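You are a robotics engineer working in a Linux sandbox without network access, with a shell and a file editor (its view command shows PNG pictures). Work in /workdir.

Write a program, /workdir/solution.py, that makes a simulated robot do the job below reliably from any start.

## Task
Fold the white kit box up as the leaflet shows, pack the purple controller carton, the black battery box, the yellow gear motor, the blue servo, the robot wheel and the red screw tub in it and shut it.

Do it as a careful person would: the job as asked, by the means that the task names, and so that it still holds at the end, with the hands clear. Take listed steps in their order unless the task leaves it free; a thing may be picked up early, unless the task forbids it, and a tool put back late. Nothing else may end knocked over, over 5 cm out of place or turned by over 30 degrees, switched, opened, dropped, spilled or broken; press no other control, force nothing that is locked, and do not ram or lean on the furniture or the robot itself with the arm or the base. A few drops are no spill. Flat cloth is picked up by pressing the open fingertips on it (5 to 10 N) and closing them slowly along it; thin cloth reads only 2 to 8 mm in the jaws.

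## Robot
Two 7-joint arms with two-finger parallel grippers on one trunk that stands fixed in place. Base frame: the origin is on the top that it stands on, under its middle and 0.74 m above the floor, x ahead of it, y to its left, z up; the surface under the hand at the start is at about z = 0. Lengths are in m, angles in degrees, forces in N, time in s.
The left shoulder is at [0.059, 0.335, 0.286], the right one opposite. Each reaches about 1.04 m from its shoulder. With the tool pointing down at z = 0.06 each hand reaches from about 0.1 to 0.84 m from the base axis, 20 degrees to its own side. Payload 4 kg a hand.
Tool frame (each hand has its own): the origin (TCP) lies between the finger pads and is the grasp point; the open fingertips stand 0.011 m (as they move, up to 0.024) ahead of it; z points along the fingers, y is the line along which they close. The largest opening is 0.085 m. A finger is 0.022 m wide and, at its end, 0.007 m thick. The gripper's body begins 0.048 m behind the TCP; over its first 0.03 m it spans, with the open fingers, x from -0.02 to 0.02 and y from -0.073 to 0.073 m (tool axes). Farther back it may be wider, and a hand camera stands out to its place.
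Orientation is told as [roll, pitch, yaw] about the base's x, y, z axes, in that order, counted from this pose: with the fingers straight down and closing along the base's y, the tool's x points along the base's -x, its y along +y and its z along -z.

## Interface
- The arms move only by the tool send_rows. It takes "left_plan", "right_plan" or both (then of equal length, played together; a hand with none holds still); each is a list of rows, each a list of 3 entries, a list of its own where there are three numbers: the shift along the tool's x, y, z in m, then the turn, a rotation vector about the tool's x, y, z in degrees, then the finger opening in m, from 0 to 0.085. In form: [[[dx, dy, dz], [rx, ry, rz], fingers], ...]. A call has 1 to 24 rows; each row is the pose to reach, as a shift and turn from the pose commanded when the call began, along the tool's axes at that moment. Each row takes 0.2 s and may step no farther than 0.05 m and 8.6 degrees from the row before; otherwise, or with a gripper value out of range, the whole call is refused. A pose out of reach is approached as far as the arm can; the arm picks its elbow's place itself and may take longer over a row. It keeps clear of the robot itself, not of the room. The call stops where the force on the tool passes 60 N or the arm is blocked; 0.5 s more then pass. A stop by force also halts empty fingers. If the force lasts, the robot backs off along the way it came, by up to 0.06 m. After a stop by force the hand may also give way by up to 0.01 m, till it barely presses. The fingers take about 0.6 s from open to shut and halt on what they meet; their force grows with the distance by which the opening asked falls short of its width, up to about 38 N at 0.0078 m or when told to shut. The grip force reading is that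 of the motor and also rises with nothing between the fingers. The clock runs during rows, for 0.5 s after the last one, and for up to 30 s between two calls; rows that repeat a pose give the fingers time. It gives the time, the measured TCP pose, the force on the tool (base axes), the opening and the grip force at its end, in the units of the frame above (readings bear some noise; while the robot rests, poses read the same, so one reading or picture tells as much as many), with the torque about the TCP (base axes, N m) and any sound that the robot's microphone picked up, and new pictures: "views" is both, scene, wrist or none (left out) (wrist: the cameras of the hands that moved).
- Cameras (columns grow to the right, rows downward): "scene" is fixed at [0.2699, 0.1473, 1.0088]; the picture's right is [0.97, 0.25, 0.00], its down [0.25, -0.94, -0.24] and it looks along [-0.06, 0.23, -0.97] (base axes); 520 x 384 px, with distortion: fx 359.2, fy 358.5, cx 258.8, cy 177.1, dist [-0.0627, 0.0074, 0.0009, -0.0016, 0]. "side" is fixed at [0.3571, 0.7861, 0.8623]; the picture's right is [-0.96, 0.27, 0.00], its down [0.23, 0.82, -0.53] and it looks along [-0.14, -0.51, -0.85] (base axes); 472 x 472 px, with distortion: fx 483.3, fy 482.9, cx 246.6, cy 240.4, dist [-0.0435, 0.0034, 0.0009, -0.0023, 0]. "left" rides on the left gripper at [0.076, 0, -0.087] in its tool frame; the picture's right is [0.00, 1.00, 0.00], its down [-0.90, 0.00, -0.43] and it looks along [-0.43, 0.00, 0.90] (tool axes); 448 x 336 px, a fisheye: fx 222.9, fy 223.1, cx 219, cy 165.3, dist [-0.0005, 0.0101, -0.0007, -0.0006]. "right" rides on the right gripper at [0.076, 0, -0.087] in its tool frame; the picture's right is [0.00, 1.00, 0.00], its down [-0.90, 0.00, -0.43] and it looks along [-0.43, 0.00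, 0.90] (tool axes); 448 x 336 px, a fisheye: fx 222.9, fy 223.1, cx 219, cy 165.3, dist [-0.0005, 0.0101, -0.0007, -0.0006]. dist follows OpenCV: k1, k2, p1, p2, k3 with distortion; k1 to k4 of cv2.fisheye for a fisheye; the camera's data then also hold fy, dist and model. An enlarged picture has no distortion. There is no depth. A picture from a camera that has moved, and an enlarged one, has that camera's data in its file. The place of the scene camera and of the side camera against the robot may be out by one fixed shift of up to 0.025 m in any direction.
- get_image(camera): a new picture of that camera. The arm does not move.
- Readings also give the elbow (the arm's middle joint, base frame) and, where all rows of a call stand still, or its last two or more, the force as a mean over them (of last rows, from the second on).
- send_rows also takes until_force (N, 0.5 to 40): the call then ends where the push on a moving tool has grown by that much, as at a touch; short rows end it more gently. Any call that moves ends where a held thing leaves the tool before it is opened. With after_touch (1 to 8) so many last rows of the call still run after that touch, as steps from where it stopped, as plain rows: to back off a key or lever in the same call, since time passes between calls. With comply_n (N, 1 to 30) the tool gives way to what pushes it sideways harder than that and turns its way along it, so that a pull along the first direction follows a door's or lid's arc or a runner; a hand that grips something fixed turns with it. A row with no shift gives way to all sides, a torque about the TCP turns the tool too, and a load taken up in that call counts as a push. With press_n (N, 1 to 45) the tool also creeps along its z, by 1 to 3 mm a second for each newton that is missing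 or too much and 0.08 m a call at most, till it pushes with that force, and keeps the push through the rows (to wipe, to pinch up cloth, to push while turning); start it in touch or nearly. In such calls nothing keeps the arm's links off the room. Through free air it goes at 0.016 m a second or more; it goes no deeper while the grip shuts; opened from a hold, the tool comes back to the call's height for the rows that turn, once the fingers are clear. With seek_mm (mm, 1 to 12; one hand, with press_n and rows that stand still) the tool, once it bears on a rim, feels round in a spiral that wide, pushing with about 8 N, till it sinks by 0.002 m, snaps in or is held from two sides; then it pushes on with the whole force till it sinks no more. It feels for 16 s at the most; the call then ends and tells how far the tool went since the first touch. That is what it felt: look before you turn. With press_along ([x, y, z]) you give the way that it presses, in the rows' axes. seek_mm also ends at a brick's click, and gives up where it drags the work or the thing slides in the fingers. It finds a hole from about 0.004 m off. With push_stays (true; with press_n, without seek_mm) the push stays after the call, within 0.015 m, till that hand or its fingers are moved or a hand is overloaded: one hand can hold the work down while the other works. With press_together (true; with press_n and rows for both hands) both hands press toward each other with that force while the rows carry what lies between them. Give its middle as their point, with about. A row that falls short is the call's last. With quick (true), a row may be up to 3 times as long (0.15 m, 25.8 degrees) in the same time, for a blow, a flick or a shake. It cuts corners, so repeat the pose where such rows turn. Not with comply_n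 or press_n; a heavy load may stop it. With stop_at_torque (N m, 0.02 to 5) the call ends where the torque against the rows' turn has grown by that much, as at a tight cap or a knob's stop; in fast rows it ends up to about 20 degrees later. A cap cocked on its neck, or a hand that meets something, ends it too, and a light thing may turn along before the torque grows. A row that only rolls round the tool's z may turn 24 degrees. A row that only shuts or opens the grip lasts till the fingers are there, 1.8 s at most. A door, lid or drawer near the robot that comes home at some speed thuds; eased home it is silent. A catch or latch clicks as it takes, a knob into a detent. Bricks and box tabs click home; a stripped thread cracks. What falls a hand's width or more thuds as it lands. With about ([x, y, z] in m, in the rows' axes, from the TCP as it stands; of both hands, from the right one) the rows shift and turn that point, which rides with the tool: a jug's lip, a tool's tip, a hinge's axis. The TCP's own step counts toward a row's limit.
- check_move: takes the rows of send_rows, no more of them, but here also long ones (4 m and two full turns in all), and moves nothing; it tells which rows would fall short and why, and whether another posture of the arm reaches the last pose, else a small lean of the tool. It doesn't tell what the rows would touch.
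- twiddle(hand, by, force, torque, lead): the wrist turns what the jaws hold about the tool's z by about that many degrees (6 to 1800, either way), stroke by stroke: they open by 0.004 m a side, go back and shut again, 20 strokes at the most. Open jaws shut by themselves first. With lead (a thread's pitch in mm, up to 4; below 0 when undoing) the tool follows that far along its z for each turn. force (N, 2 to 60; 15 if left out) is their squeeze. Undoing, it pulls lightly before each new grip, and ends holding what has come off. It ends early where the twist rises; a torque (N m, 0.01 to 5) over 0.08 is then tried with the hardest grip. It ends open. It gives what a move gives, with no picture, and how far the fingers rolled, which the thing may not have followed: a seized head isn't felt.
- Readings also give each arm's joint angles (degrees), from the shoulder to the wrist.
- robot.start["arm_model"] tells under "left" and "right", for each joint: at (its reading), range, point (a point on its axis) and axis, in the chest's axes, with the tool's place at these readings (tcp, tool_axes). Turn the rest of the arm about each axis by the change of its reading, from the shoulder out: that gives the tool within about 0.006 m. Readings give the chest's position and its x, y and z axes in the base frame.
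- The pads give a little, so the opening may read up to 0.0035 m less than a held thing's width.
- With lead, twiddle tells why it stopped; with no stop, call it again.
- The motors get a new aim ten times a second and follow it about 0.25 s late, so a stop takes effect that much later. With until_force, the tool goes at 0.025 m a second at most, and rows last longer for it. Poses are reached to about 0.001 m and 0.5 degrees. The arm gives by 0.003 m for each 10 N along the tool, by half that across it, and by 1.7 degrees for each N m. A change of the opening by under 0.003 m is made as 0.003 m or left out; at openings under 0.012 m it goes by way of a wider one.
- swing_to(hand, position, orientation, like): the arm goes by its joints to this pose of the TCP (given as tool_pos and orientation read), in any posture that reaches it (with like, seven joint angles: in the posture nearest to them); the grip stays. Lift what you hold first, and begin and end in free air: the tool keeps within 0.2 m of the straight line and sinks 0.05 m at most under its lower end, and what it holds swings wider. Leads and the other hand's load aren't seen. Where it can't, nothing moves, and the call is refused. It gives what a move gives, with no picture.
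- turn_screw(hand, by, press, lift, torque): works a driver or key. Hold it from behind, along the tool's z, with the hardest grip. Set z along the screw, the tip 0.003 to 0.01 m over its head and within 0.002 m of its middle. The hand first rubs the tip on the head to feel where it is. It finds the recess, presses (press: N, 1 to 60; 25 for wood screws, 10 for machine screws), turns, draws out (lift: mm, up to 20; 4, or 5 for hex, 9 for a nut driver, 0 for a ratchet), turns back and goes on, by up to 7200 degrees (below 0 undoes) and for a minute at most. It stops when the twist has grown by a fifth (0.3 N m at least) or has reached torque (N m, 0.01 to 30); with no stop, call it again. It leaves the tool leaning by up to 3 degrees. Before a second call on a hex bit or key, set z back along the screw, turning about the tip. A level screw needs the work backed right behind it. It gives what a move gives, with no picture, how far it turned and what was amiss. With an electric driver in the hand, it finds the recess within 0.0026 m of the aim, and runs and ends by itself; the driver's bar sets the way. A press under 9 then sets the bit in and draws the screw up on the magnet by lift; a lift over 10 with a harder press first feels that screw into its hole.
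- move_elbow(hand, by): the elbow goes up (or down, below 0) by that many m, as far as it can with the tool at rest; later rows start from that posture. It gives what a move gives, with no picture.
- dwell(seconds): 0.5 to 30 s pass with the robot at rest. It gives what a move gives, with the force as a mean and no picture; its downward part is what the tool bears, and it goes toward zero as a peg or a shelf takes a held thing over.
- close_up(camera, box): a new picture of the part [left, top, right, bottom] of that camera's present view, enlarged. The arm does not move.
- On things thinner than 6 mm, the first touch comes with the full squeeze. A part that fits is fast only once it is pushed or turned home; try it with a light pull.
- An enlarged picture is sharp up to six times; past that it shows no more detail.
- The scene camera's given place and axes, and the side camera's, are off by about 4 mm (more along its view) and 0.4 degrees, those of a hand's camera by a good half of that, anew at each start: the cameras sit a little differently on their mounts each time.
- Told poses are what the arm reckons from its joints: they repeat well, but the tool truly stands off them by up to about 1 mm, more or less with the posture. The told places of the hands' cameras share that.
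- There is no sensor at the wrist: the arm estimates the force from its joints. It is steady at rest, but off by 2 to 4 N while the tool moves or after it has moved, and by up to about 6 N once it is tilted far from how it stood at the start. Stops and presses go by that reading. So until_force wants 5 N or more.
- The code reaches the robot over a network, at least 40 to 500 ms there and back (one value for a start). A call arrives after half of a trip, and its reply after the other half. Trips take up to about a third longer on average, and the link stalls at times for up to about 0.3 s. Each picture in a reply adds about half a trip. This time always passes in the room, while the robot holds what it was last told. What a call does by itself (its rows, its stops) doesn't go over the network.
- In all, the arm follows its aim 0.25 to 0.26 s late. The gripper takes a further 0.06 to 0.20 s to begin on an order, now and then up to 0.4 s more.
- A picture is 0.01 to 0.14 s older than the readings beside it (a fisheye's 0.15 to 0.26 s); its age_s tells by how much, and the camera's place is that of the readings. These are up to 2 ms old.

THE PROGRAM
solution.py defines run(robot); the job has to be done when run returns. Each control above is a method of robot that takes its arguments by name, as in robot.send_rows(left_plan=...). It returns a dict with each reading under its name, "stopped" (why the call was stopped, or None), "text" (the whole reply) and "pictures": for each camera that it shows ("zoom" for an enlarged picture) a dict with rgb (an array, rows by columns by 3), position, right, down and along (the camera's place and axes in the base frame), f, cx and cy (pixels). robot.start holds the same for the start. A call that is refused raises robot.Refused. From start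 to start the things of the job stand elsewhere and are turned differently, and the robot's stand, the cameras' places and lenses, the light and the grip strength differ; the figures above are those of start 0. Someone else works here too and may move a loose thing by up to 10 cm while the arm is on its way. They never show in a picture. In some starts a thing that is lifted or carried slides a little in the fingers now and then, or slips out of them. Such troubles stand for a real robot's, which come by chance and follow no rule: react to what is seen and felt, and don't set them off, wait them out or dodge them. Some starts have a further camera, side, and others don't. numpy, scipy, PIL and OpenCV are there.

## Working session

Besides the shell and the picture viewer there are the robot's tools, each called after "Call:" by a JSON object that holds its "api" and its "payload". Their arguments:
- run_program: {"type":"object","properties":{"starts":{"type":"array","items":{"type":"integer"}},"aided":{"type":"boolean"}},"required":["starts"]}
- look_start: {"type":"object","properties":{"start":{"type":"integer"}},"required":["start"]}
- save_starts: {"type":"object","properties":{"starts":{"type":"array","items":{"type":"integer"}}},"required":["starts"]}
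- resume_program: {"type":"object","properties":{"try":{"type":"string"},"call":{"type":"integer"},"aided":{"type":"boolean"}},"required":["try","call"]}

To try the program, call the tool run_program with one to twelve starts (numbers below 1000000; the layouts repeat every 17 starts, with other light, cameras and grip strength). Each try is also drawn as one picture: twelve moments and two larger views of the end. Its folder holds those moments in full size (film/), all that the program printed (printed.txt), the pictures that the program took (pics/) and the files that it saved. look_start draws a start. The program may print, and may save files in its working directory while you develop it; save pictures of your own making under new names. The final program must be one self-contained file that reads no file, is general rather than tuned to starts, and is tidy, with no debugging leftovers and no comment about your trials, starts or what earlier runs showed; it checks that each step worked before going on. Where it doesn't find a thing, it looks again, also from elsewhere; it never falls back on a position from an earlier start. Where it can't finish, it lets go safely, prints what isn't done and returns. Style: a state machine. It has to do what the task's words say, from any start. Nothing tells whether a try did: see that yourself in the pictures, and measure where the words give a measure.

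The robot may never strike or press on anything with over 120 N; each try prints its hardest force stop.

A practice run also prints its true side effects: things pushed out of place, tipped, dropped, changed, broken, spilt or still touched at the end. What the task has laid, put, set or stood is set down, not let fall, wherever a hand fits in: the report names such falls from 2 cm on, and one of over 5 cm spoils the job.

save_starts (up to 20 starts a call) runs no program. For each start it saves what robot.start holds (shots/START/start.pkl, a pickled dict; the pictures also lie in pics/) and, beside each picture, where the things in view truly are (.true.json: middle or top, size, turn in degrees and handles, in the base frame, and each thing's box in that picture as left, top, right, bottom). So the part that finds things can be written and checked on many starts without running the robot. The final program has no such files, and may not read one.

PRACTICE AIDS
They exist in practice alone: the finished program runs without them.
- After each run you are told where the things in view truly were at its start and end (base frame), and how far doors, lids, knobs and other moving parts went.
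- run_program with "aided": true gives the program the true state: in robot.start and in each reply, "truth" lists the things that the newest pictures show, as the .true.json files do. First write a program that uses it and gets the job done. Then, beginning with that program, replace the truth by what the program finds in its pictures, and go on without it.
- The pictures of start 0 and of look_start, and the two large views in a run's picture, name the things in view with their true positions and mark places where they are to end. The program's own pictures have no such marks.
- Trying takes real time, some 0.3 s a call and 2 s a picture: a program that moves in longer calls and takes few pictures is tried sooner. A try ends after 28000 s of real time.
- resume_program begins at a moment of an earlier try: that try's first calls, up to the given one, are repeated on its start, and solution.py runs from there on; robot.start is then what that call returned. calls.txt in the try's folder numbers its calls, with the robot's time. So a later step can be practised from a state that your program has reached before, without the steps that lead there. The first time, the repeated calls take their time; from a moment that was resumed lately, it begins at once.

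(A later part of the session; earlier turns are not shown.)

```bash
cd /workdir && cat src/39_room.py src/33_steps.py src/40_motion.py
```

```text
# ---------------------------------------------------------------- the room

LEAFLET_SLOPE = Frame((0, -0.0965, 0), turn(X, 63))
LEAFLET = Shape([("card", LEAFLET_SLOPE(slab(-0.21, 0.21, y, y + 0.0495))) for y in np.arange(6) * 0.0495]
                + [("card", slab(-0.21, 0.21, -0.0965, 0.0965, 0.002))])
TRAY = Shape([("grey", slab(-0.095, 0.095, -0.125, 0.125, 0.008))])
SERVO_OUTLINE = np.c_[[-16, 16, 20, 16, -8, -16, -20], [-17, -17, 4, 10, 14.5, 11, 4], np.zeros(7)] / 1000
MOTOR_BODY = [("yellow", slab(-0.0155, end, -0.011, 0.011, z)) for end, z in ((0.003, 0.003), (0.009, 0.013), (0.0155, 0.022))]
LOOKS = {
    "purple controller carton": [Shape(prism("purple", slab(-0.027, 0.027, -0.017, 0.017), 0.018))],
    "black battery box": [Shape(prism(paint, slab(-0.026, 0.026, -0.014, 0.014), 0.017)) for paint in BLACKS],
    "yellow gear motor": [Shape(MOTOR_BODY + [("charcoal", slab(0.03, 0.036, -0.008, 0.008, 0.02))])],
    "blue servo": [Shape(prism("blue", SERVO_OUTLINE, 0.016) + [("card", slab(-0.013, 0.013, -0.014, 0.001, 0.019))])],
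    "robot wheel": [Shape([("orange", disc(0.015, 0.021))])],
    "red screw tub": [Shape([("red", disc(0.0185, z)) for z in (0.018, 0.022)])],
}
MAP_STEP = 0.005
MAP_TICKS = np.arange(-1.3, 1.3, MAP_STEP)
MAP_GRID = np.stack(np.meshgrid(MAP_TICKS, MAP_TICKS, [0.0]), -1)[:, :, 0]


def table_map(views):
    """The cells of the map where some view shows the bare table."""
    bare = np.zeros(MAP_GRID.shape[:2], bool)
    for view in views:
        offsets = MAP_GRID - view.frame.origin
        steep = np.linalg.norm(offsets, axis=-1) < 3.6 * view.frame.origin[2]
        bare |= (view.sample(view.green, view.pixels(MAP_GRID)) > 0.5) & steep & (offsets @ view.frame.axes[:, 2] > 0)
    return ndimage.binary_opening(bare, np.ones((2, 2)))


def table_block(bare):
    """The table as the narrowest rectangle round its bare cells and the robot's feet."""
    regions = ndimage.label(ndimage.binary_dilation(ndimage.binary_opening(bare, np.ones((5, 5))), iterations=45))[0]
    cells = MAP_GRID[bare & (regions == np.bincount(regions[bare & (regions > 0)]).argmax())][::3]
    frames = [Frame.on_table(0, 0, yaw) for yaw in np.arange(0, 180, 0.5)]
    frame = min(frames, key=lambda f: np.ptp(np.percentile(cells @ f.axes[:, 1], (0.3, 99.7))))
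    feet = frame.local([(x, y, 0) for x, y in ARM_FOOT.values()])
    low, high = np.percentile(frame.local(cells), (0.2, 99.8), 0)
    return Block(frame, np.minimum(low, feet.min(0) - 0.1 * X) - Z, np.maximum(high, feet.max(0) + 0.1 * X) + Z)


class Heaps:
    """An obstacle: whatever lies on some cells of the map, taken to be of one height."""

    def __init__(self, cells, top):
        self.top = top
        self.field = ((ndimage.distance_transform_edt(~cells) - ndimage.distance_transform_edt(cells)) * MAP_STEP
                      if cells.any() else np.ones(cells.shape))

    def distance(self, points):
        cells = np.clip((points[..., :2] - MAP_TICKS[0]) / MAP_STEP + 0.5, 0, len(MAP_TICKS) - 1).astype(int)
        a, b = self.field[cells[..., 1], cells[..., 0]], points[..., 2] - self.top
        return np.hypot(np.maximum(a, 0), np.maximum(b, 0)) + np.minimum(np.maximum(a, b), 0)


def map_cells(outlines):
    cells = np.zeros(MAP_GRID.shape[:2], np.uint8)
    for outline in outlines:
        cv2.fillPoly(cells, [np.int32((outline[:, :2] - MAP_TICKS[0]) / MAP_STEP + 0.5)], 1)
    return cells > 0


def walls_round(table, leaflet, tray):
    """The table stands in a corner: one wall is behind the leaflet, the other at the end away from the tray."""
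    back = np.sign(table.frame.axes[:, 1] @ leaflet.axes[:, 1])
    far = -np.sign(table.frame.local(tray.origin)[0] - table.frame.local(leaflet.origin)[0])
    return {"back of the room": Block(table.frame, vec(-3, back * table.half[1], -3), vec(3, back * 3, 3)),
            "end of the room": Block(table.frame, vec(far * table.half[0], -3, -3), vec(far * 3, 3, 3))}


class Eyes:
    """Takes pictures and keeps what they show: the table, what stands on it, and the box."""

    def __init__(self, robot, hands):
        self.robot, self.hands, self.tracker, self.gains = robot, hands, Tracker(), {}
        self.fixed = [camera for camera in robot.start["pictures"] if camera not in HANDS]
        self.table = self.tray = self.leaflet = self.votes = None
        self.items = {}

    def view(self, camera, picture):
        gains = table_gains(picture["rgb"])
        gains = self.gains.get(camera, np.full(3, 1 / 210)) if gains is None else gains
        self.gains[camera] = (gains + self.gains.get(camera, gains)) / 2
        arms = [np.c_[self.hands.spheres(hand)[0], ARM_RADII] for hand in HANDS]
        view = View(camera, picture, self.gains[camera], np.concatenate([POLE_SPHERES, BASE_SPHERES, *arms]))
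        self.tracker.aim(view)
        return view

    def look(self, *cameras):
        return [self.view(camera, self.robot.get_image(camera=camera)["pictures"][camera]) for camera in cameras]

    def judge(self, views, *things):
        """A judge that is unsure of what lies past the table or on these things (shape, frame)."""
        outlines = [outline for shape, frame in things for outline in shape.placed(frame)]
        return Judge(views, lambda view: view.off(self.table) | (bool(outlines) and view.mask(outlines) > 0))

    def box_judge(self, views):
        return self.judge(views, (TRAY, self.tray), (LEAFLET, self.leaflet))

    def hiding_panels(self, view, place):
        """The panels of the box whose planes part a place from the camera."""
        frames, ends = panel_frames(self.tracker.box, self.tracker.folds), np.array([view.frame.origin, place + 0.01 * Z])
        return [(Shape([("card", rim)]), frames[name]) for name, rim in RIMS.items()
                if frames[name].local(ends)[:, 2].prod() < 0]

    def find_item(self, name, views, near, reach):
        """Look for a thing to pack in one view after the other, note where it is and tell whether it was seen."""
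        for view in views:
            judge, rated = self.judge([view], *self.hiding_panels(view, near)), []
            for shape in LOOKS[name]:
                frames = [judge.fit(shape, place) for place in judge.patches(shape)
                          if np.linalg.norm(place.origin - near) < reach]
                rated += [(judge.coverage(shape, frame), frame) for frame in frames]
            coverage, frame = max(rated, key=lambda pair: pair[0], default=(0, None))
            if coverage > (0.5 if np.linalg.norm(near - view.frame.origin) < 0.35 else 0.6):
                self.items[name] = frame
                return True
        return False

    def find_all(self, views):
        """Find the table, the tray with its things, the leaflet and the blank."""
        self.table, blank = table_block(table_map(views)), box_shape({})
        middle, across, judge = self.table.frame.origin, self.table.frame.axes[:, 1], self.judge(views)
        vivid = [place.origin for shape, *_ in LOOKS.values() if shape.paint in HUES for place in judge.patches(shape)]
        self.tray, pairs = judge.find(TRAY, *((np.median(vivid, 0), 0.15) if vivid else (middle, 0.8))), []

        def candidates(shape, *others):
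            """A leaflet stands with its face to the table's middle."""
            frames = self.judge(views, (TRAY, self.tray), *others).candidates(shape, middle, 0.75, 6)
            return sorted(frames, key=lambda f: shape is LEAFLET and (f.origin - middle) @ across * (f.axes[:, 1] @ across) < 0)

        for first, second in ((blank, LEAFLET), (LEAFLET, blank)):
            for frame in candidates(first)[:2 if first is blank else 1]:
                other = candidates(second, (first, frame))[0]
                both = Shape([("card", outline) for outline in first.placed(frame) + second.placed(other)])
                pairs.append((judge.score(both, Frame()), *((frame, other) if first is blank else (other, frame))))
        _, box, self.leaflet = max(pairs, key=lambda pair: pair[0])
        self.tracker = Tracker()
        self.tracker.put_box(self.box_judge(views).climb(blank, box, 0.004), 0.01)
        self.tracker.update(self.box_judge(views))
        for view in views:
            self.tracker.aim(view)

    def obstacles(self, views):
        """All that the arms and the card must keep off, from views in which the blank lies flat."""
        blank, bare = (box_shape({}), self.tracker.box), table_map(views)
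        self.table = table_block(bare)
        self.leaflet = self.judge(views, (TRAY, self.tray), blank).climb(LEAFLET, self.leaflet, 0.008)
        self.tray = self.judge(views, (LEAFLET, self.leaflet), blank).climb(TRAY, self.tray, 0.004)
        things = [blank, (TRAY, self.tray), (LEAFLET, self.leaflet)]
        shown = np.any([view.sample(1 - (view.robot | unsure).astype(np.float32), view.pixels(MAP_GRID)) > 0.9
                        for view, unsure in zip(views, self.judge(views, *things).unsure)], 0)
        known = map_cells([outline for shape, frame in things for outline in shape.placed(frame)])
        known |= clearance(STAND, MAP_GRID[:, :, None]) < 0.01
        other = ~bare & ~ndimage.binary_dilation(known) & (self.table.distance(MAP_GRID) < -0.015)
        heaps = ndimage.binary_opening(other & shown, np.ones((4, 4))) | ndimage.binary_opening(other, np.ones((14, 14)))
        return {"leaflet": Block(self.leaflet @ LEAFLET_SLOPE, vec(-0.21, 0, -0.1), vec(0.21, 0.297, 0.002)),
                "leaflet's foot": Block(self.leaflet, vec(-0.21, -0.0965, 0), vec(0.21, 0.0965, 0.004)),
                "tray": Block(self.tray, vec(-0.095, -0.125, 0), vec(0.095, 0.125, 0.024)),
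                "heaps": Heaps(heaps, 0.08), **walls_round(self.table, self.leaflet, self.tray)}

    def expect(self, outcomes, head_start=1.0):
        """Take the last of a step's outcomes to be so, till the votes of the pictures overtake it."""
        self.votes = np.r_[np.zeros(len(outcomes) - 1), head_start]
        self.tracker.put_folds(outcomes[-1], 7)

    def follow_box(self, views, outcomes=None, reach=0.16):
        """Update the box from new views and, after a step, weigh its outcomes: gives "seen", "unseen" or "lost"."""
        tracker, judge = self.tracker, self.box_judge(views)
        tracker.loosen(0.0003, 0.4)
        shapes = [box_shape({**tracker.folds, **outcome}) for outcome in outcomes or [{}]]
        votes = self.votes if outcomes else np.zeros(1)

        def tried(frame):
            for step in (0.006, 0.002):
                shape = shapes[np.argmax(votes + [judge.score(shape, frame) for shape in shapes])]
                frame = judge.climb(shape, frame, step)
            score, size = judge.tally(shape, frame)
            return score, size, frame, shape

        score, size, frame, shape = tried(tracker.box)
        if size > 600 and score < 0.9 * size:
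            frames = judge.candidates(shape, frame.origin, reach, 8)
            others = map(tried, [frame for frame in frames if abs(wrap(frame.yaw - tracker.box.yaw)) < 100][:2])
            score, size, frame, shape = max([(score + 0.02 * size, size, frame, shape), *others], key=lambda t: t[0])
        if size < 600 or score < 0.85 * size:
            return "unseen" if size < 600 else "lost"
        moved = np.linalg.norm(frame(FLOOR_CORNERS) - tracker.box(FLOOR_CORNERS), axis=1).max()
        if moved > 0.004 and score - judge.score(shape, tracker.box) > 0.015 * size:
            tracker.put_box(frame, 0.004)
        if outcomes:
            self.votes = votes + [judge.score(shape, frame) for shape in shapes]
            if votes.argmax() != self.votes.argmax():
                tracker.put_folds(outcomes[self.votes.argmax()], 7)
        return "seen" if tracker.update(judge) > 25 else "unseen"




# ---------------------------------------------------------------- the steps of the job

def spots_on(name, xs, ys, price=0.0):
    middle = PANELS[name].outline.mean(0)
    return [(x, y, price + 0.02 * np.hypot(x - middle[0], y - middle[1])) for x in xs for y in ys]


FLOOR_SPOTS = spots_on("floor", (-0.075, -0.03, 0.03, 0.075), (-0.05, 0, 0.05))
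BACK_SPOTS = spots_on("back wall", (-0.06, 0, 0.06), (0.105,), 0.004)
LID_SPOTS = spots_on("lid", (-0.075, -0.03, 0.03, 0.075), (0.15, 0.2, 0.25))

SIDES = ("left side", "right side")
EARS = ("left front ear", "right front ear", "left back ear", "right back ear")
LID_FLAPS = ("left wing", "right wing", "tuck flap")
STAGES = (SIDES, EARS, ("front wall",), ("inner wall",), LID_FLAPS, tuple(KINDS), ("back wall",), ("lid",))


def outcomes(step):
    """The creases as a step may leave them; the last is how it should."""
    if step in SIDES:
        ears = [step[:-4] + end for end in ("front ear", "back ear")]
        return [{step: angle, **dict.fromkeys(ears, -38 * (angle > 50))} for angle in (0, 25, 45, 60, 73, 100, 86)]
    if step in ("front wall", "inner wall"):
        angles = {"front wall": ((0, 0, 0), (2, 12, 15), (15, 25, 10), (60, 35, 15), (45, 28, 10)),
                  "inner wall": ((45, 28, 10), (48, 45, 45), (65, 55, 60), (90, 85, 95))}[step]
        return [dict(zip(("front wall", "wall top", "inner wall"), three)) for three in angles]
    if step == "lid":
        angles = ((22, 0, 60), (42, 15, 60), (45, 42, 60), (68, 50, 60), (85, 68, 62), (88, 80, 75), (89, 91, 88))
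        return [dict(zip(("back wall", "lid", "tuck flap"), three)) for three in angles]
    angles = {"ear": (-40, -20, 0, 25, 50, 115, 88), "wing": (0, 25, 50, 70, 105, 90), "flap": (0, 25, 40, 85, 65),
              "wall": (0, 35, 48, 22)}.get(step.split()[-1])
    return [{step: angle} for angle in angles] if angles else [{}]


def made(step, folds):
    """Whether the creases show that a step has worked."""
    if step == "inner wall":
        return folds["front wall"] > 78 and folds["wall top"] + folds["inner wall"] > 150
    if step == "lid":
        return folds["back wall"] > 80 and folds["back wall"] + folds["lid"] > 174
    return folds[step] > {"front wall": 30, "back wall": 12, "tuck flap": 48}.get(step, 62 if step in EARS else 79)


class Step:
    """What a step asks for: the options of the working and the holding hand, and the room that the card sweeps."""

    def __init__(self, name, folds):
        self.name, words = name, name.split()
        if name in KINDS:
            changes = [{"floor": 0}]
            self.work, self.hold = place_strokes(KINDS[name], GRIP_LEANS, slot_of(KINDS[name])), None
        elif name in EARS:
            changes = [{name: angle} for angle in (-45, 0, 45, 90, 135, 175)]
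            self.work = ear_strokes(*words[:2], folds)
            self.hold = holds(FLOOR_SPOTS + BACK_SPOTS, swept_blocks(folds, changes))
        elif name == "front wall":
            changes = [{"front wall": angle, "wall top": 50, "inner wall": 20} for angle in (0, 45, 90)]
            self.work, self.hold = curl_strokes(folds), holds(FLOOR_SPOTS, swept_blocks(folds, changes))
        elif name == "inner wall":
            changes = [{"front wall": 90, "wall top": angle, "inner wall": angle} for angle in (20, 45, 65, 90)]
            self.work, self.hold = lock_strokes(folds), seating_holds(swept_blocks(folds, changes))
        elif name == "back wall":
            changes = [{"floor": 0, "back wall": angle, "lid": 5} for angle in (0, 30, 50, 70, 90)]
            self.work, self.hold = raise_strokes(), wall_holds(folds)
        elif name == "lid":
            changes = [{"floor": 0, "back wall": angle, "lid": 5} for angle in (12, 30, 50, 70, 90)]
            self.work, self.hold = shut_strokes(folds), tuck_strokes()
        else:
            changes = [{name: angle} for angle in (20, 55, 90, 135, 172)]
            if name in SIDES:
                changes += [outcomes(name)[-1], {name: 165, words[0] + " front ear": -80, words[0] + " back ear": -80}]
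            self.work = flatten_strokes(name, folds)
            self.hold = holds(FLOOR_SPOTS if name in SIDES else LID_SPOTS, swept_blocks(folds, changes))
        self.sweep = np.concatenate([rim_points(Frame(), {**folds, **change}, moved_by=change) for change in changes])
        self.backing = PANELS[name if name in SIDES + LID_FLAPS + ("front wall",) else "floor"].outline
        self.rough = self.work.thinned(16), self.hold and self.hold.thinned(110)


# ---------------------------------------------------------------- moving the hands

MOST_ROWS, ROW_TURN, TOUCH_FORCE = 24, 8.0, 12


def between(a, b, share):
    twist = Rotation.from_matrix(a.axes.T @ b.axes).as_rotvec()
    return Pose(a.position + (b.position - a.position) * share, a.axes @ Rotation.from_rotvec(twist * share).as_matrix(),
                a.width + (b.width - a.width) * share, b.pace)


def rows_needed(a, b):
    twist = np.degrees(Rotation.from_matrix(a.axes.T @ b.axes).magnitude())
    way = np.linalg.norm(b.position - a.position) + abs(b.width - a.width) / 2
    return max(1, int(np.ceil(max(way / b.pace, twist / ROW_TURN) - 1e-6)))


class Hands:
    """Both arms: what they read, what they were last told, and how they get about."""

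    def __init__(self, robot, planner):
        self.robot, self.planner = robot, planner
        self.reading, self.aim, self.clicks = dict(robot.start), {}, 0
        for hand in HANDS:
            self.aim[hand] = self.pose(hand)

    def note(self, reply):
        self.reading.update(reply)
        self.clicks += str(reply.get("sound", "")).count("click")
        return reply

    def pose(self, hand):
        axes = Rotation.from_euler("xyz", self.reading[hand + "_orientation"], degrees=True).as_matrix() @ TOOL_DOWN
        return Pose(np.array(self.reading[hand + "_tool_pos"]), axes, np.clip(self.width(hand), 0, WIDEST))

    def width(self, hand):
        return self.reading[hand + "_width"]

    def force(self, hand):
        return np.array(self.reading[hand + "_wrist_force"])

    def joints(self):
        return {hand: np.radians(self.reading[hand + "_joint angles"]) for hand in HANDS}

    def spheres(self, hand):
        return self.planner.arms[hand].spheres(self.joints()[hand][None], self.pose(hand).width)

    def settle(self, hand):
        self.aim[hand] = self.pose(hand)._replace(width=self.aim[hand].width)

    def follow(self, ways, may_stop=False, **options):
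        """Take the hands through their lists of poses together; True unless the robot stopped on the way."""
        rows, last = [], {hand: self.aim[hand] for hand in ways}
        for goals in zip(*ways.values()):
            goals = {hand: self.loaded(hand, goal) for hand, goal in zip(ways, goals)}
            count = max(rows_needed(last[hand], goal) for hand, goal in goals.items())
            rows += [{hand: between(last[hand], goal, (i + 1) / count) for hand, goal in goals.items()}
                     for i in range(count)]
            last = goals
        while rows:
            batch = rows[:MOST_ROWS]
            plans = {hand + "_plan": [self.row(self.aim[hand], row[hand]) for row in batch] for hand in ways}
            reply = self.note(self.robot.send_rows(**plans, **options))
            self.aim.update(batch[-1])
            stop, short = reply["stopped"] or "", any("out of reach" in key for key in reply)
            if not stop and not short:
                rows = rows[MOST_ROWS:]
                continue
            for hand in ways:
                self.settle(hand)
            if may_stop and not short:
                return False
            if "left the tool" not in stop:
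                raise Trouble(stop or "a pose is out of reach")
            rest = rows[int(re.search(r"row (\d+)", stop).group(1)):] or rows[-1:]
            return self.follow({hand: [row[hand] for row in rest] for hand in ways}, **options)
        return True

    @staticmethod
    def row(origin, pose):
        shift = origin.axes.T @ (pose.position - origin.position)
        twist = Rotation.from_matrix(origin.axes.T @ pose.axes).as_rotvec(degrees=True)
        return [shift.round(5).tolist(), twist.round(3).tolist(), float(np.clip(pose.width, 0, WIDEST))]

    def shift(self, hand, by, pace=FAST, **options):
        aim = self.aim[hand]
        return self.follow({hand: [aim._replace(position=aim.position + by, pace=pace)]}, **options)

    def set_jaws(self, hand, width):
        if abs(width - self.aim[hand].width) > 0.002:
            self.follow({hand: [self.aim[hand]._replace(width=width, pace=FAST)]})

    def feel_down(self, hand, pose):
        """Go down to a pose unless something is in the way; gives the height that was left."""
        self.follow({hand: [pose]}, may_stop=True, until_force=TOUCH_FORCE)
        return self.aim[hand].position[2] - pose.position[2]

    def give(self, hand):
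        return self.planner.arms[hand].give(self.joints()[hand])

    def push(self, hand):
        """The force that the hand puts on things, from how far it stays behind its aim."""
        return np.linalg.solve(self.give(hand), self.aim[hand].position - self.pose(hand).position)

    def loaded(self, hand, pose):
        """The aim at which the hand bears straight down at a pose with its load."""
        return pose._replace(position=pose.position - pose.load * self.give(hand) @ Z, load=0.0) if pose.load else pose

    def swing(self, hand, joints, splits=2):
        """Swing to a posture; where the arm finds no way, take it in halves and at last by rows."""
        position, axes = (a[0] for a in self.planner.arms[hand].forward(joints[None])[:2])
        angles = Rotation.from_matrix(axes @ TOOL_DOWN).as_euler("xyz", degrees=True)
        try:
            reply = self.note(self.robot.swing_to(hand=hand, position=position.tolist(), orientation=angles.tolist(),
                                                  like=np.degrees(joints).round(2).tolist()))
        except self.robot.Refused:
            if not splits:
                self.follow({hand: [Pose(position, axes, self.aim[hand].width, 0.025)]})
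                return
            self.swing(hand, (self.joints()[hand] + joints) / 2, splits - 1)
            self.swing(hand, joints, splits - 1)
            return
        self.settle(hand)
        if reply["stopped"]:
            raise Trouble(reply["stopped"])

    def itinerary(self, goals, widths, obstacles, keep_off):
        """Swings, one arm at a time, that end in the goal postures with an idle arm clear of the work."""
        now, idle = self.joints(), [hand for hand in HANDS if hand not in goals]
        in_the_way = [hand for hand in idle if gap_between(self.spheres(hand), keep_off[OTHER[hand]], ARM_RADII) < 0.03]
        rests = {hand: self.planner.rests(hand, now, obstacles, np.r_[self.spheres(OTHER[hand]), keep_off[OTHER[hand]]])
                 for hand in HANDS}
        beginnings = [[]] + [[(hand, rests[hand][rank])] for rank in range(3) for hand in HANDS if rank < len(rests[hand])]
        beginnings += [[(hand, rests[hand][-1]) for hand in order] for order in (HANDS, HANDS[::-1]) if all(rests.values())]
        orders = [first + [(hand, goals[hand]) for hand in order] for first in beginnings for order in itertools.permutations(goals)
                  if set(in_the_way) <= set(dict(first)) and not (first and first[-1][0] == order[0] and len(goals) > 1)]
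        for rounds in (0, 40, 400):
            for order in orders:
                joints, swings = dict(now), []
                for hand, goal in order:
                    other = self.planner.arms[OTHER[hand]].spheres(joints[OTHER[hand]][None], widths[OTHER[hand]])
                    postures = Router(self.planner, hand, joints[hand], goal, widths[hand], obstacles, other).route(rounds)
                    if postures is None:
                        break
                    joints[hand] = goal
                    swings.append((hand, postures))
                else:
                    return swings
        raise Trouble("no free way for the arms")

    def bring(self, choices, frame, obstacles):
        """Take the hands to where their strokes begin."""
        starts = {choice.hand: choice.stroke.placed(frame).poses()[0] for choice in choices}
        goals = {c.hand: self.planner.arms[c.hand].refine(c.joints[0], *starts[c.hand][:2]) for c in choices}
        widths = {hand: max(self.pose(hand).width, starts.get(hand, self.aim[hand]).width) for hand in HANDS}
        keep_off = {**{hand: self.spheres(hand) for hand in HANDS}, **{choice.hand: choice.spheres for choice in choices}}
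        for hand, postures in self.itinerary(goals, widths, obstacles, keep_off):
            for joints in postures:
                if np.abs(joints - self.joints()[hand]).max() > 0.03:
                    self.swing(hand, joints)
        self.follow({hand: [pose._replace(pace=FAST)] for hand, pose in starts.items()})
```

```bash
cd /workdir && cat src/20_planner.py
```

```text
# ---------------------------------------------------------------- arms and their planning

UPPER_ARM, FOREARM, WRIST_TO_TCP = 0.4208, 0.3143, 0.3095
ARM_FOOT = {"left": (0.06, 0.33), "right": (0.06, -0.33)}
SHOULDER_Z = 0.286
JOINT_LIMITS = np.radians([175, 126, 175, 145, 175, 117, 175])
JOINT_GIVE, TOOL_GIVE = vec(1.1, 1.2, 0.75, 0.9, 0, 0, 0) / 1000, 0.00027
FINGER_HALF_WIDTH, FINGER_THICKNESS, WIDEST = 0.011, 0.007, 0.085
FAST, EASY, SLOW, CREEP = 0.04, 0.012, 0.005, 0.003
MAST = Frame((0, 0, 0.115), turn(Y, -15.6))
POLE = [Post(0, 0, 0.047, 0, 0.085), Block(MAST, vec(-0.019, -0.019, 0), vec(0.019, 0.022, 1.0)),
        Block(Frame(), vec(-0.115, -0.035, 0.07), vec(0.055, 0.03, 0.115))]
ARM_BASE = {hand: [Post(x, y, 0.049, 0, 0.2), Post(x, y, 0.068, 0.2, 0.335)] for hand, (x, y) in ARM_FOOT.items()}
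STAND = POLE + ARM_BASE["left"] + ARM_BASE["right"]

# The hand and wrist as spheres in the tool's frame: x, y, z, radius.
HAND_BODY = np.array([
    (0, 0, -0.088, 0.036), (0, 0, -0.12, 0.041), (0, 0, -0.155, 0.042), (0, 0, -0.195, 0.042),
    (0, 0, -0.235, 0.043), (0, 0, -0.272, 0.046), (0, 0, -WRIST_TO_TCP, 0.056), (0.082, 0, -0.095, 0.024),
    (0.062, -0.028, -0.15, 0.023), (0.062, 0.028, -0.15, 0.023), (-0.046, 0, -0.108, 0.024)])
TIPS = 4
UPPER_STEPS, FORE_STEPS = np.linspace(0.25, 1, 6), np.linspace(0.18, 0.84, 5)
LIMB_RADII = np.r_[np.full(5, 0.052), 0.066, np.full(5, 0.048)]
HAND_RADII = np.r_[np.repeat([0.009, 0.011, 0.014, 0.019, 0.017], 2), HAND_BODY[:, 3]]
ARM_RADII = np.r_[HAND_RADII, LIMB_RADII]


def tip_ahead(width):
    """How far the fingertips stand ahead of the TCP at this opening."""
    sine = (width / 2 - 0.0057) / 0.0575
    return 0.011 + 0.0575 * (np.sqrt(1 - sine * sine) - 0.7654)


def hand_spheres(position, axes, width):
    """Centres of the hand's spheres; the first TIPS of them are the fingertips."""
    width = np.asarray(width, float)
    half, tip, opening = width / 2, tip_ahead(width), width / WIDEST
    finger = [(half + 0.002, tip - 0.009), (half + 0.004, tip - 0.024), (half + 0.013, tip - 0.042),
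              (half * 0.6 + 0.024, tip - 0.062), (0.049 + 0.007 * opening, -0.064 - 0.02 * opening)]
    local = np.stack([np.stack([0 * y, s * y, z], -1) for y, z in finger for s in (-1, 1)], -2)
    body = np.broadcast_to(HAND_BODY[:, :3], width.shape + (len(HAND_BODY), 3))
    return np.concatenate([local, body], -2) @ np.swapaxes(axes, -1, -2) + position[..., None, :]


def limb_spheres(shoulder, elbow, wrist):
    upper = shoulder + UPPER_STEPS[:, None] * (elbow - shoulder)[..., None, :]
    fore = elbow[..., None, :] + FORE_STEPS[:, None] * (wrist - elbow)[..., None, :]
    return np.concatenate([upper, fore], -2)


def gap_between(spheres, others, other_radii):
    """The least distance of each arm posture (spheres) from a cloud of other spheres."""
    a, b = spheres.reshape(-1, 3).astype(np.float32), others.reshape(-1, 3).astype(np.float32)
    squares = (a * a).sum(1)[:, None] + (b * b).sum(1) - 2 * a @ b.T
    reach = np.resize(other_radii, len(b)).astype(np.float32)
    nearest = (np.sqrt(np.maximum(squares, 0)) - reach).min(1)
    return (nearest.reshape(spheres.shape[:-1]) - ARM_RADII).min(-1)


def signed_angle(a, b, axis):
    return np.arctan2(dot(np.cross(a, b), axis), dot(a, b))


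class Arm:
    """Kinematics of one arm."""

    def __init__(self, hand, start):
        model, chest = start["arm_model"][hand], np.array(start["chest position"])
        self.hand, self.shoulder = hand, vec(*ARM_FOOT[hand], SHOULDER_Z)
        self.zero, self.points = np.radians(model["at"]), np.array(model["point"]) + chest
        self.pivots, self.tcp = unit(np.array(model["axis"])), np.array(model["tcp"]) + chest
        self.tool = Rotation.from_matrix(np.array(model["tool_axes"]).T).as_matrix()
        twist = -np.sign(self.pivots[0, 2])
        self.signs = vec(twist, 1, twist, 1, twist, 1, twist)

    def forward(self, joints):
        """TCP, tool axes and each joint's point and axis for rows of joint angles."""
        count = len(joints)
        axes, shift, points, pivots = np.tile(np.eye(3), (count, 1, 1)), np.zeros((count, 3)), [], []
        for point, pivot, angles in zip(self.points, self.pivots, (joints - self.zero).T):
            points.append(axes @ point + shift)
            pivots.append(axes @ pivot)
            axes = axes @ Rotation.from_rotvec(angles[:, None] * pivot).as_matrix()
            shift = points[-1] - axes @ point
        return axes @ self.tcp + shift, axes @ self.tool, np.stack(points, 1), np.stack(pivots, 1)

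    def give(self, joints):
        """How far the tool yields for each newton (3 by 3) in this posture."""
        tcp, _, points, pivots = (a[0] for a in self.forward(joints[None]))
        levers = np.cross(pivots, tcp - points).T
        return (levers * JOINT_GIVE) @ levers.T + TOOL_GIVE * np.eye(3)

    def spheres(self, joints, width):
        position, axes, points, _ = self.forward(joints)
        return np.concatenate([hand_spheres(position, axes, np.full(len(joints), width)),
                               limb_spheres(self.shoulder, points[:, 3], points[:, 5])], -2)

    def inverse(self, position, axes, swivel):
        """For ways of poses: near joint angles, the limbs' spheres and the room left in the joints (as a length)."""
        wrist = position - axes[..., 2] * WRIST_TO_TCP
        span = np.linalg.norm(wrist - self.shoulder, axis=-1, keepdims=True)
        line, reach = unit(wrist - self.shoulder), np.clip(span, 0.15, UPPER_ARM + FOREARM - 1e-3)
        side = unit(np.cross(Z, line))
        out = np.cos(swivel)[..., None] * np.cross(line, side) + np.sin(swivel)[..., None] * side
        along = (UPPER_ARM ** 2 - FOREARM ** 2 + reach ** 2) / (2 * reach)
        elbow = self.shoulder + along * line + np.sqrt(np.maximum(UPPER_ARM ** 2 - along ** 2, 0)) * out
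        upper, fore, tool = unit(elbow - self.shoulder), unit(wrist - elbow), axes[..., 2]
        pivot4 = unit(np.cross(upper, fore))
        pivot2, pivot6 = unit(np.cross(Z, upper)), unit(np.cross(fore, tool))
        pivot2 = pivot2 * np.where(dot(pivot2, pivot4) < -0.3, -1, 1)[..., None]
        pivot6 = pivot6 * np.where(dot(pivot6, pivot4) < -0.3, -1, 1)[..., None]
        joints = self.signs * np.stack([
            np.arctan2(pivot2[..., 0], pivot2[..., 1]), signed_angle(Z, upper, pivot2),
            signed_angle(pivot2, pivot4, upper), signed_angle(upper, fore, pivot4),
            signed_angle(pivot4, pivot6, fore), signed_angle(fore, tool, pivot6),
            signed_angle(pivot6, -axes[..., 1], tool)], -1)
        room = ((JOINT_LIMITS - np.abs(joints)) * (0.1, 0.1, 0.1, 0.2, 0.1, 0.15, 0.09)).min(-1)
        room = np.minimum(room, UPPER_ARM + FOREARM - 0.008 - span[..., 0])
        room = np.minimum(room, 0.1 * (joints[..., 5] * np.sign(joints[..., :1, 5]) - 0.2))
        return joints, limb_spheres(self.shoulder, elbow, wrist), room

    def refine(self, joints, position, axes):
        """The joint angles next to these that reach the pose exactly."""
        for _ in range(8):
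            tcp, tool, points, pivots = (a[0] for a in self.forward(joints[None]))
            error = np.r_[position - tcp, 0.3 * Rotation.from_matrix(axes @ tool.T).as_rotvec()]
            jacobian = np.r_[np.cross(pivots, tcp - points).T, 0.3 * pivots.T]
            joints = joints + jacobian.T @ np.linalg.solve(jacobian @ jacobian.T + 2e-4 * np.eye(6), error)
        return joints


class Stroke:
    """A way for the fingertips: rows of x, y, z, opening, pace (m a row) and, where it bears down, the force;
    the tool's axes for all rows or for each."""

    def __init__(self, rows, axes, price=0.0, **note):
        self.rows = np.array([(*row, 0.0)[:6] for row in rows], float)
        self.axes, self.price, self.note = np.broadcast_to(axes, (len(rows), 3, 3)), price, note

    def placed(self, frame):
        return Stroke(np.c_[frame(self.rows[:, :3]), self.rows[:, 3:]], frame.axes @ self.axes, self.price, **self.note)

    @property
    def positions(self):
        return self.rows[:, :3] - tip_ahead(self.rows[:, 3:4]) * self.axes[:, :, 2]

    def poses(self, first=0, last=None):
        return [Pose(p, axes, *row[3:]) for p, axes, row in zip(self.positions, self.axes, self.rows)][first:last]

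    def key_rows(self, apart=0.03):
        """The rows that stand for the whole way."""
        marks, keys = np.c_[self.rows[:, :4], 0.1 * self.axes[:, :, 2]], {0, len(self.rows) - 1}
        while True:
            distance = np.linalg.norm(marks[:, None] - marks[sorted(keys)], axis=-1).min(1)
            if distance.max() < apart:
                return sorted(keys)
            keys.add(int(distance.argmax()))


Pose = collections.namedtuple("Pose", "position axes width pace load", defaults=[FAST, 0.0])


class Options:
    """Strokes of one kind in the frame of the work, stacked for trying them all at once."""

    def __init__(self, strokes):
        keys = strokes[0].key_rows()
        self.strokes = np.array(strokes, object)
        self.positions = np.array([stroke.positions[keys] for stroke in strokes])
        self.axes = np.array([stroke.axes[keys] for stroke in strokes])
        self.prices = np.array([stroke.price for stroke in strokes])
        self.spheres = hand_spheres(self.positions, self.axes, [stroke.rows[keys, 3] for stroke in strokes])
        self.room = (self.spheres[..., TIPS + 2:, 2] - HAND_RADII[TIPS + 2:]).min((1, 2)) + 0.012

    def avoiding(self, obstacles, keys=slice(None), allowance=0.016):
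        """Take obstacles into account that keep their place in the frame of the work."""
        gap = clearance(obstacles, self.spheres[:, keys], HAND_RADII)
        self.room = np.minimum(self.room, gap.min(1) + allowance)
        return self

    def thinned(self, count):
        """A few of the options that differ most from each other."""
        good = np.flatnonzero(self.room > LEAST_ROOM)
        marks = self.spheres[good, -1][:, [0, 16, 17]].reshape(len(good), 9)
        chosen, distance = [], 1.0 - self.prices[good]
        while len(chosen) < min(count, len(good)):
            chosen.append(np.argmax(distance - 4 * self.prices[good]))
            distance = np.minimum(distance, np.linalg.norm(marks - marks[chosen[-1]], axis=1))
        few, index = copy.copy(self), good[chosen]
        for name in ("strokes", "positions", "axes", "prices", "spheres", "room"):
            setattr(few, name, getattr(self, name)[index])
        return few

    def carried(self, frames):
        """The options in the base frame, with their last pose taken along through frames and lifted off there."""
        moving = copy.copy(self)
        parts = [(frames[0], slice(None))] + [(frame, slice(-1, None)) for frame in frames[1:]] + [(frames[-1], slice(1))]
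        moving.positions = np.concatenate([frame(self.positions[:, part]) for frame, part in parts], 1)
        moving.axes = np.concatenate([frame.axes @ self.axes[:, part] for frame, part in parts], 1)
        moving.spheres = np.concatenate([frame(self.spheres[:, part]) for frame, part in parts], 1)
        return moving


ENOUGH_ROOM, SWING_ROOM, LEAST_ROOM, HIGHEST_HAND = 0.03, 0.022, 0.008, 0.82
SWIVELS = np.radians([0, -18, 18, -38, 38])

# A stroke (in the frame of the work) as one arm can follow it.
Choice = collections.namedtuple("Choice", "hand stroke joints spheres room price")


def merit(room, price):
    return np.minimum(room, ENOUGH_ROOM) - price


class Survey:
    """The choices that one arm has, the best first."""

    def __init__(self, hand, *columns):
        self.hand, self.columns = hand, columns
        self.strokes, self.joints, self.spheres, self.room, self.price = columns

    def __len__(self):
        return len(self.room)

    def __getitem__(self, i):
        return Choice(self.hand, *(column[i] for column in self.columns))

    def only(self, index):
        return Survey(self.hand, *(column[index] for column in self.columns))

    def spread(self, most, apart):
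        """The first choices that differ clearly in fingertip, wrist, camera or elbow."""
        marks = self.spheres[:, -1, [0, 16, 17, len(HAND_RADII) + 5]] * np.array([1, 1, 0.6, 0.5])[:, None]
        marks = np.concatenate([marks, self.spheres[:, 1, [0, 16]]], 1)
        free, chosen = np.ones(len(marks), bool), []
        while free.any() and len(chosen) < most:
            chosen.append(np.argmax(free))
            free &= np.linalg.norm(marks - marks[chosen[-1]], axis=-1).max(-1) > apart
        return self.only(chosen)

    def partner(self, other):
        """The choice that goes best with one of the other arm, and the merit of the two."""
        gap = gap_between(self.spheres, other.spheres, ARM_RADII).min(1) - 0.008
        merits = merit(np.minimum(np.minimum(self.room, other.room), gap), self.price + other.price)
        return merits.max(), self[merits.argmax()]


class Planner:
    """Chooses hands, leans and elbows that keep clear of the room and of each other."""

    def __init__(self, start):
        self.arms = {hand: Arm(hand, start) for hand in HANDS}
        self.things = {}
        self.random = np.random.default_rng(0)

    def without(self, *names):
        """The same planner, blind to things that are to be touched."""
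        other = copy.copy(self)
        other.things = {name: thing for name, thing in self.things.items() if name not in names}
        return other

    @property
    def room(self):
        return list(self.things.values())

    def survey(self, hand, options, frame, joints_now=None):
        """All that one arm can do of the options."""
        index = np.flatnonzero(options.room > LEAST_ROOM)
        hands = frame(options.spheres[index])
        room = np.minimum(options.room[index], clearance(self.room + STAND, hands, HAND_RADII).min(1, initial=1))
        keep = room > LEAST_ROOM
        count = len(SWIVELS)
        index, hands, room = (np.repeat(a[keep], count, 0) for a in (index, hands, room))
        swivel = np.tile(SWIVELS, len(index) // count)
        joints, limbs, slack = self.arms[hand].inverse(
            frame(options.positions[index]), frame.axes @ options.axes[index], swivel[:, None])
        jumps = np.abs(np.diff(joints, axis=1)).max((1, 2), initial=0)
        room = np.minimum(room, np.minimum(slack.min(1, initial=1), 0.1 * (1.1 - jumps)))
        keep = room > LEAST_ROOM
        index, hands, room, swivel, joints, limbs = (a[keep] for a in (index, hands, room, swivel, joints, limbs))
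        room = np.minimum(room, clearance(self.room + POLE + ARM_BASE[OTHER[hand]], limbs, LIMB_RADII).min(1, initial=1))
        price = options.prices[index] + 0.004 * np.abs(swivel)
        if joints_now is not None:
            price = price + 0.002 * np.abs(joints[:, 0] - joints_now[hand]).max(-1, initial=0)
        order = np.argsort(-merit(room, price))
        survey = Survey(hand, options.strokes[index], joints, np.concatenate([hands, limbs], -2), room, price)
        return survey.only(order[room[order] > LEAST_ROOM])

    def alone(self, options, frame, joints_now=None, hands=HANDS):
        """The best way for a single hand, or None."""
        surveys = [self.survey(hand, options, frame, joints_now) for hand in hands]
        return max((survey[0] for survey in surveys if survey), key=lambda c: merit(c.room, c.price), default=None)

    def together(self, work, hold, frame, joints_now=None, tries=8):
        """The best working and holding hand for a step: (merit, worker, holder), or None."""
        best = None
        for hand in HANDS:
            workers = self.survey(hand, work, frame, joints_now)
            if not workers:
                continue
            holders = self.survey(OTHER[hand], hold, frame, joints_now)
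            if not holders:
                continue
            workers, holders = (survey.spread(25 * tries, 0.02) for survey in (workers, holders))
            for worker in workers.spread(tries, 0.07):
                if best and merit(worker.room, worker.price) < best[0]:
                    break
                holder = holders.partner(worker)[1]
                value, worker = workers.partner(holder)
                if value + worker.price + holder.price > LEAST_ROOM and (not best or value > best[0]):
                    best = (value, worker, holder)
        return best

    def gaps(self, hand, joints, width, obstacles, other):
        """How much room an arm has in each of some postures."""
        spheres = self.arms[hand].spheres(joints, width)
        gripper, upper_arm = spheres[:, :len(HAND_RADII)], spheres[:, len(HAND_RADII):len(HAND_RADII) + 4]
        own = np.linalg.norm(gripper[:, :, None] - upper_arm[:, None], axis=-1) - HAND_RADII[:, None] - LIMB_RADII[0]
        return np.minimum.reduce([
            clearance(self.room + POLE + ARM_BASE[OTHER[hand]] + obstacles, spheres, ARM_RADII),
            gap_between(spheres, other, ARM_RADII) - 0.008, clearance(ARM_BASE[hand], gripper, HAND_RADII), own.min((1, 2)),
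            (spheres[..., 2] - ARM_RADII).min(-1) - 0.02, HIGHEST_HAND - gripper[..., 2].max(-1)])

    def rests(self, hand, joints_now, obstacles, keep_off):
        """Raised postures that are out of the way: the handiest, then those that are farther off."""
        now = joints_now[hand]
        joints = np.radians([(j1, j2, 0, j4, 0, min(180 - j2 - j4, 100), 0) for j1 in range(-160, 161, 16)
                             for j2, j4 in ((-35, 120), (-15, 100), (5, 85), (20, 70))]) + now * np.eye(7)[6]
        gap = self.gaps(hand, joints, WIDEST, obstacles, keep_off)
        apart = gap_between(self.arms[hand].spheres(joints, WIDEST), keep_off, ARM_RADII)
        costs = np.abs(joints - now).max(1) - 6 * np.minimum(gap, 0.08) + 99 * (gap < 0.035)
        picks = dict.fromkeys(np.argmin(costs - 10 * np.minimum(apart, wanted)) for wanted in (0.1, 0.2, 0.35))
        return [joints[i] for i in picks if gap[i] >= 0.035]


class Router:
    """Finds an arm's way between two postures, while the other arm stands still."""

    def __init__(self, planner, hand, start, goal, *scene):
        self.arm, self.random, self.ends = planner.arms[hand], planner.random, np.array([start, goal])
        self.gaps = lambda joints: planner.gaps(hand, joints, *scene)
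        self.end_gaps = self.gaps(self.ends)

    def towards(self, a, b):
        """The last free posture on the straight way from a to b."""
        way = np.linspace(a, b, int(np.abs(b - a).sum() / 0.06) + 3)
        off_ends = np.abs(way[:, None] - self.ends).max(-1)
        blocked = self.gaps(way) < np.minimum((self.end_gaps - 0.003 + 0.04 * off_ends).min(1), SWING_ROOM)
        return way[max(blocked.argmax() - 2, 0)] if blocked.any() else b

    def grow(self, rounds):
        """Grow a tree of postures from each end till the two meet; each posture is kept with its way from the root."""
        trees = [[[end]] for end in self.ends]
        for count in range(rounds):
            aim = self.ends[count // 2 % 2] + self.random.uniform(0, 1) * (self.ends.mean(0) - self.ends[count // 2 % 2])
            aim = aim + self.random.normal(0, 0.4 + min(count / 150, 0.8), 7) - 0.15 * vec(0, 1, 0, 1, 0, 0, 0)
            aim, ways = np.clip(aim, 0.12 - JOINT_LIMITS, JOINT_LIMITS - 0.12), []
            aim[3] = max(aim[3], 0.3)
            for tree in trees[::(-1) ** count]:
                way = tree[np.argmin(np.linalg.norm([way[-1] for way in tree] - aim, axis=1))]
                reached = self.towards(way[-1], aim)
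                ways.append(way + [reached])
                if np.abs(reached - way[-1]).max() > 0.08:
                    tree.append(ways[-1])
                met, aim = reached is aim, reached
            if met:
                return (ways[0] + ways[1][-2::-1])[::(-1) ** count]
        return None

    def shortened(self, way):
        for _ in range(40):
            marks = np.r_[0, np.cumsum(np.linalg.norm(np.diff(way, axis=0), axis=1) + 1e-9)]
            cuts = np.sort(np.clip(self.random.uniform(-0.3, 1.3, 2), 0, 1)) * marks[-1]
            a, b = np.array([np.interp(cuts, marks, angles) for angles in np.transpose(way)]).T
            kept = [p for p, mark in zip(way, marks) if mark < cuts[0]] + [a, b] + [p for p, mark in zip(way, marks) if mark > cuts[1]]
            if len(kept) <= len(way) and self.towards(a, b) is b:
                way = kept
        return way

    def legs(self, a, b):
        """A straight way in parts over which the tool neither strays nor sinks much."""
        tips = self.arm.forward(np.linspace(a, b, 9))[0]
        stray = np.linalg.norm(tips - np.linspace(tips[0], tips[-1], 9), axis=1).max()
        if stray < 0.15 and min(tips[0, 2], tips[-1, 2]) - tips[:, 2].min() < 0.03:
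            return [b]
        return self.legs(a, (a + b) / 2) + self.legs((a + b) / 2, b)

    def route(self, rounds):
        """Postures to swing through, or None."""
        way = list(self.ends)
        if self.end_gaps[1] < 0:
            return None
        if self.towards(*way) is not way[1]:
            way = self.grow(rounds)
            way = way and self.shortened(way)
        return way and [posture for a, b in zip(way, way[1:]) for posture in self.legs(a, b)]
```

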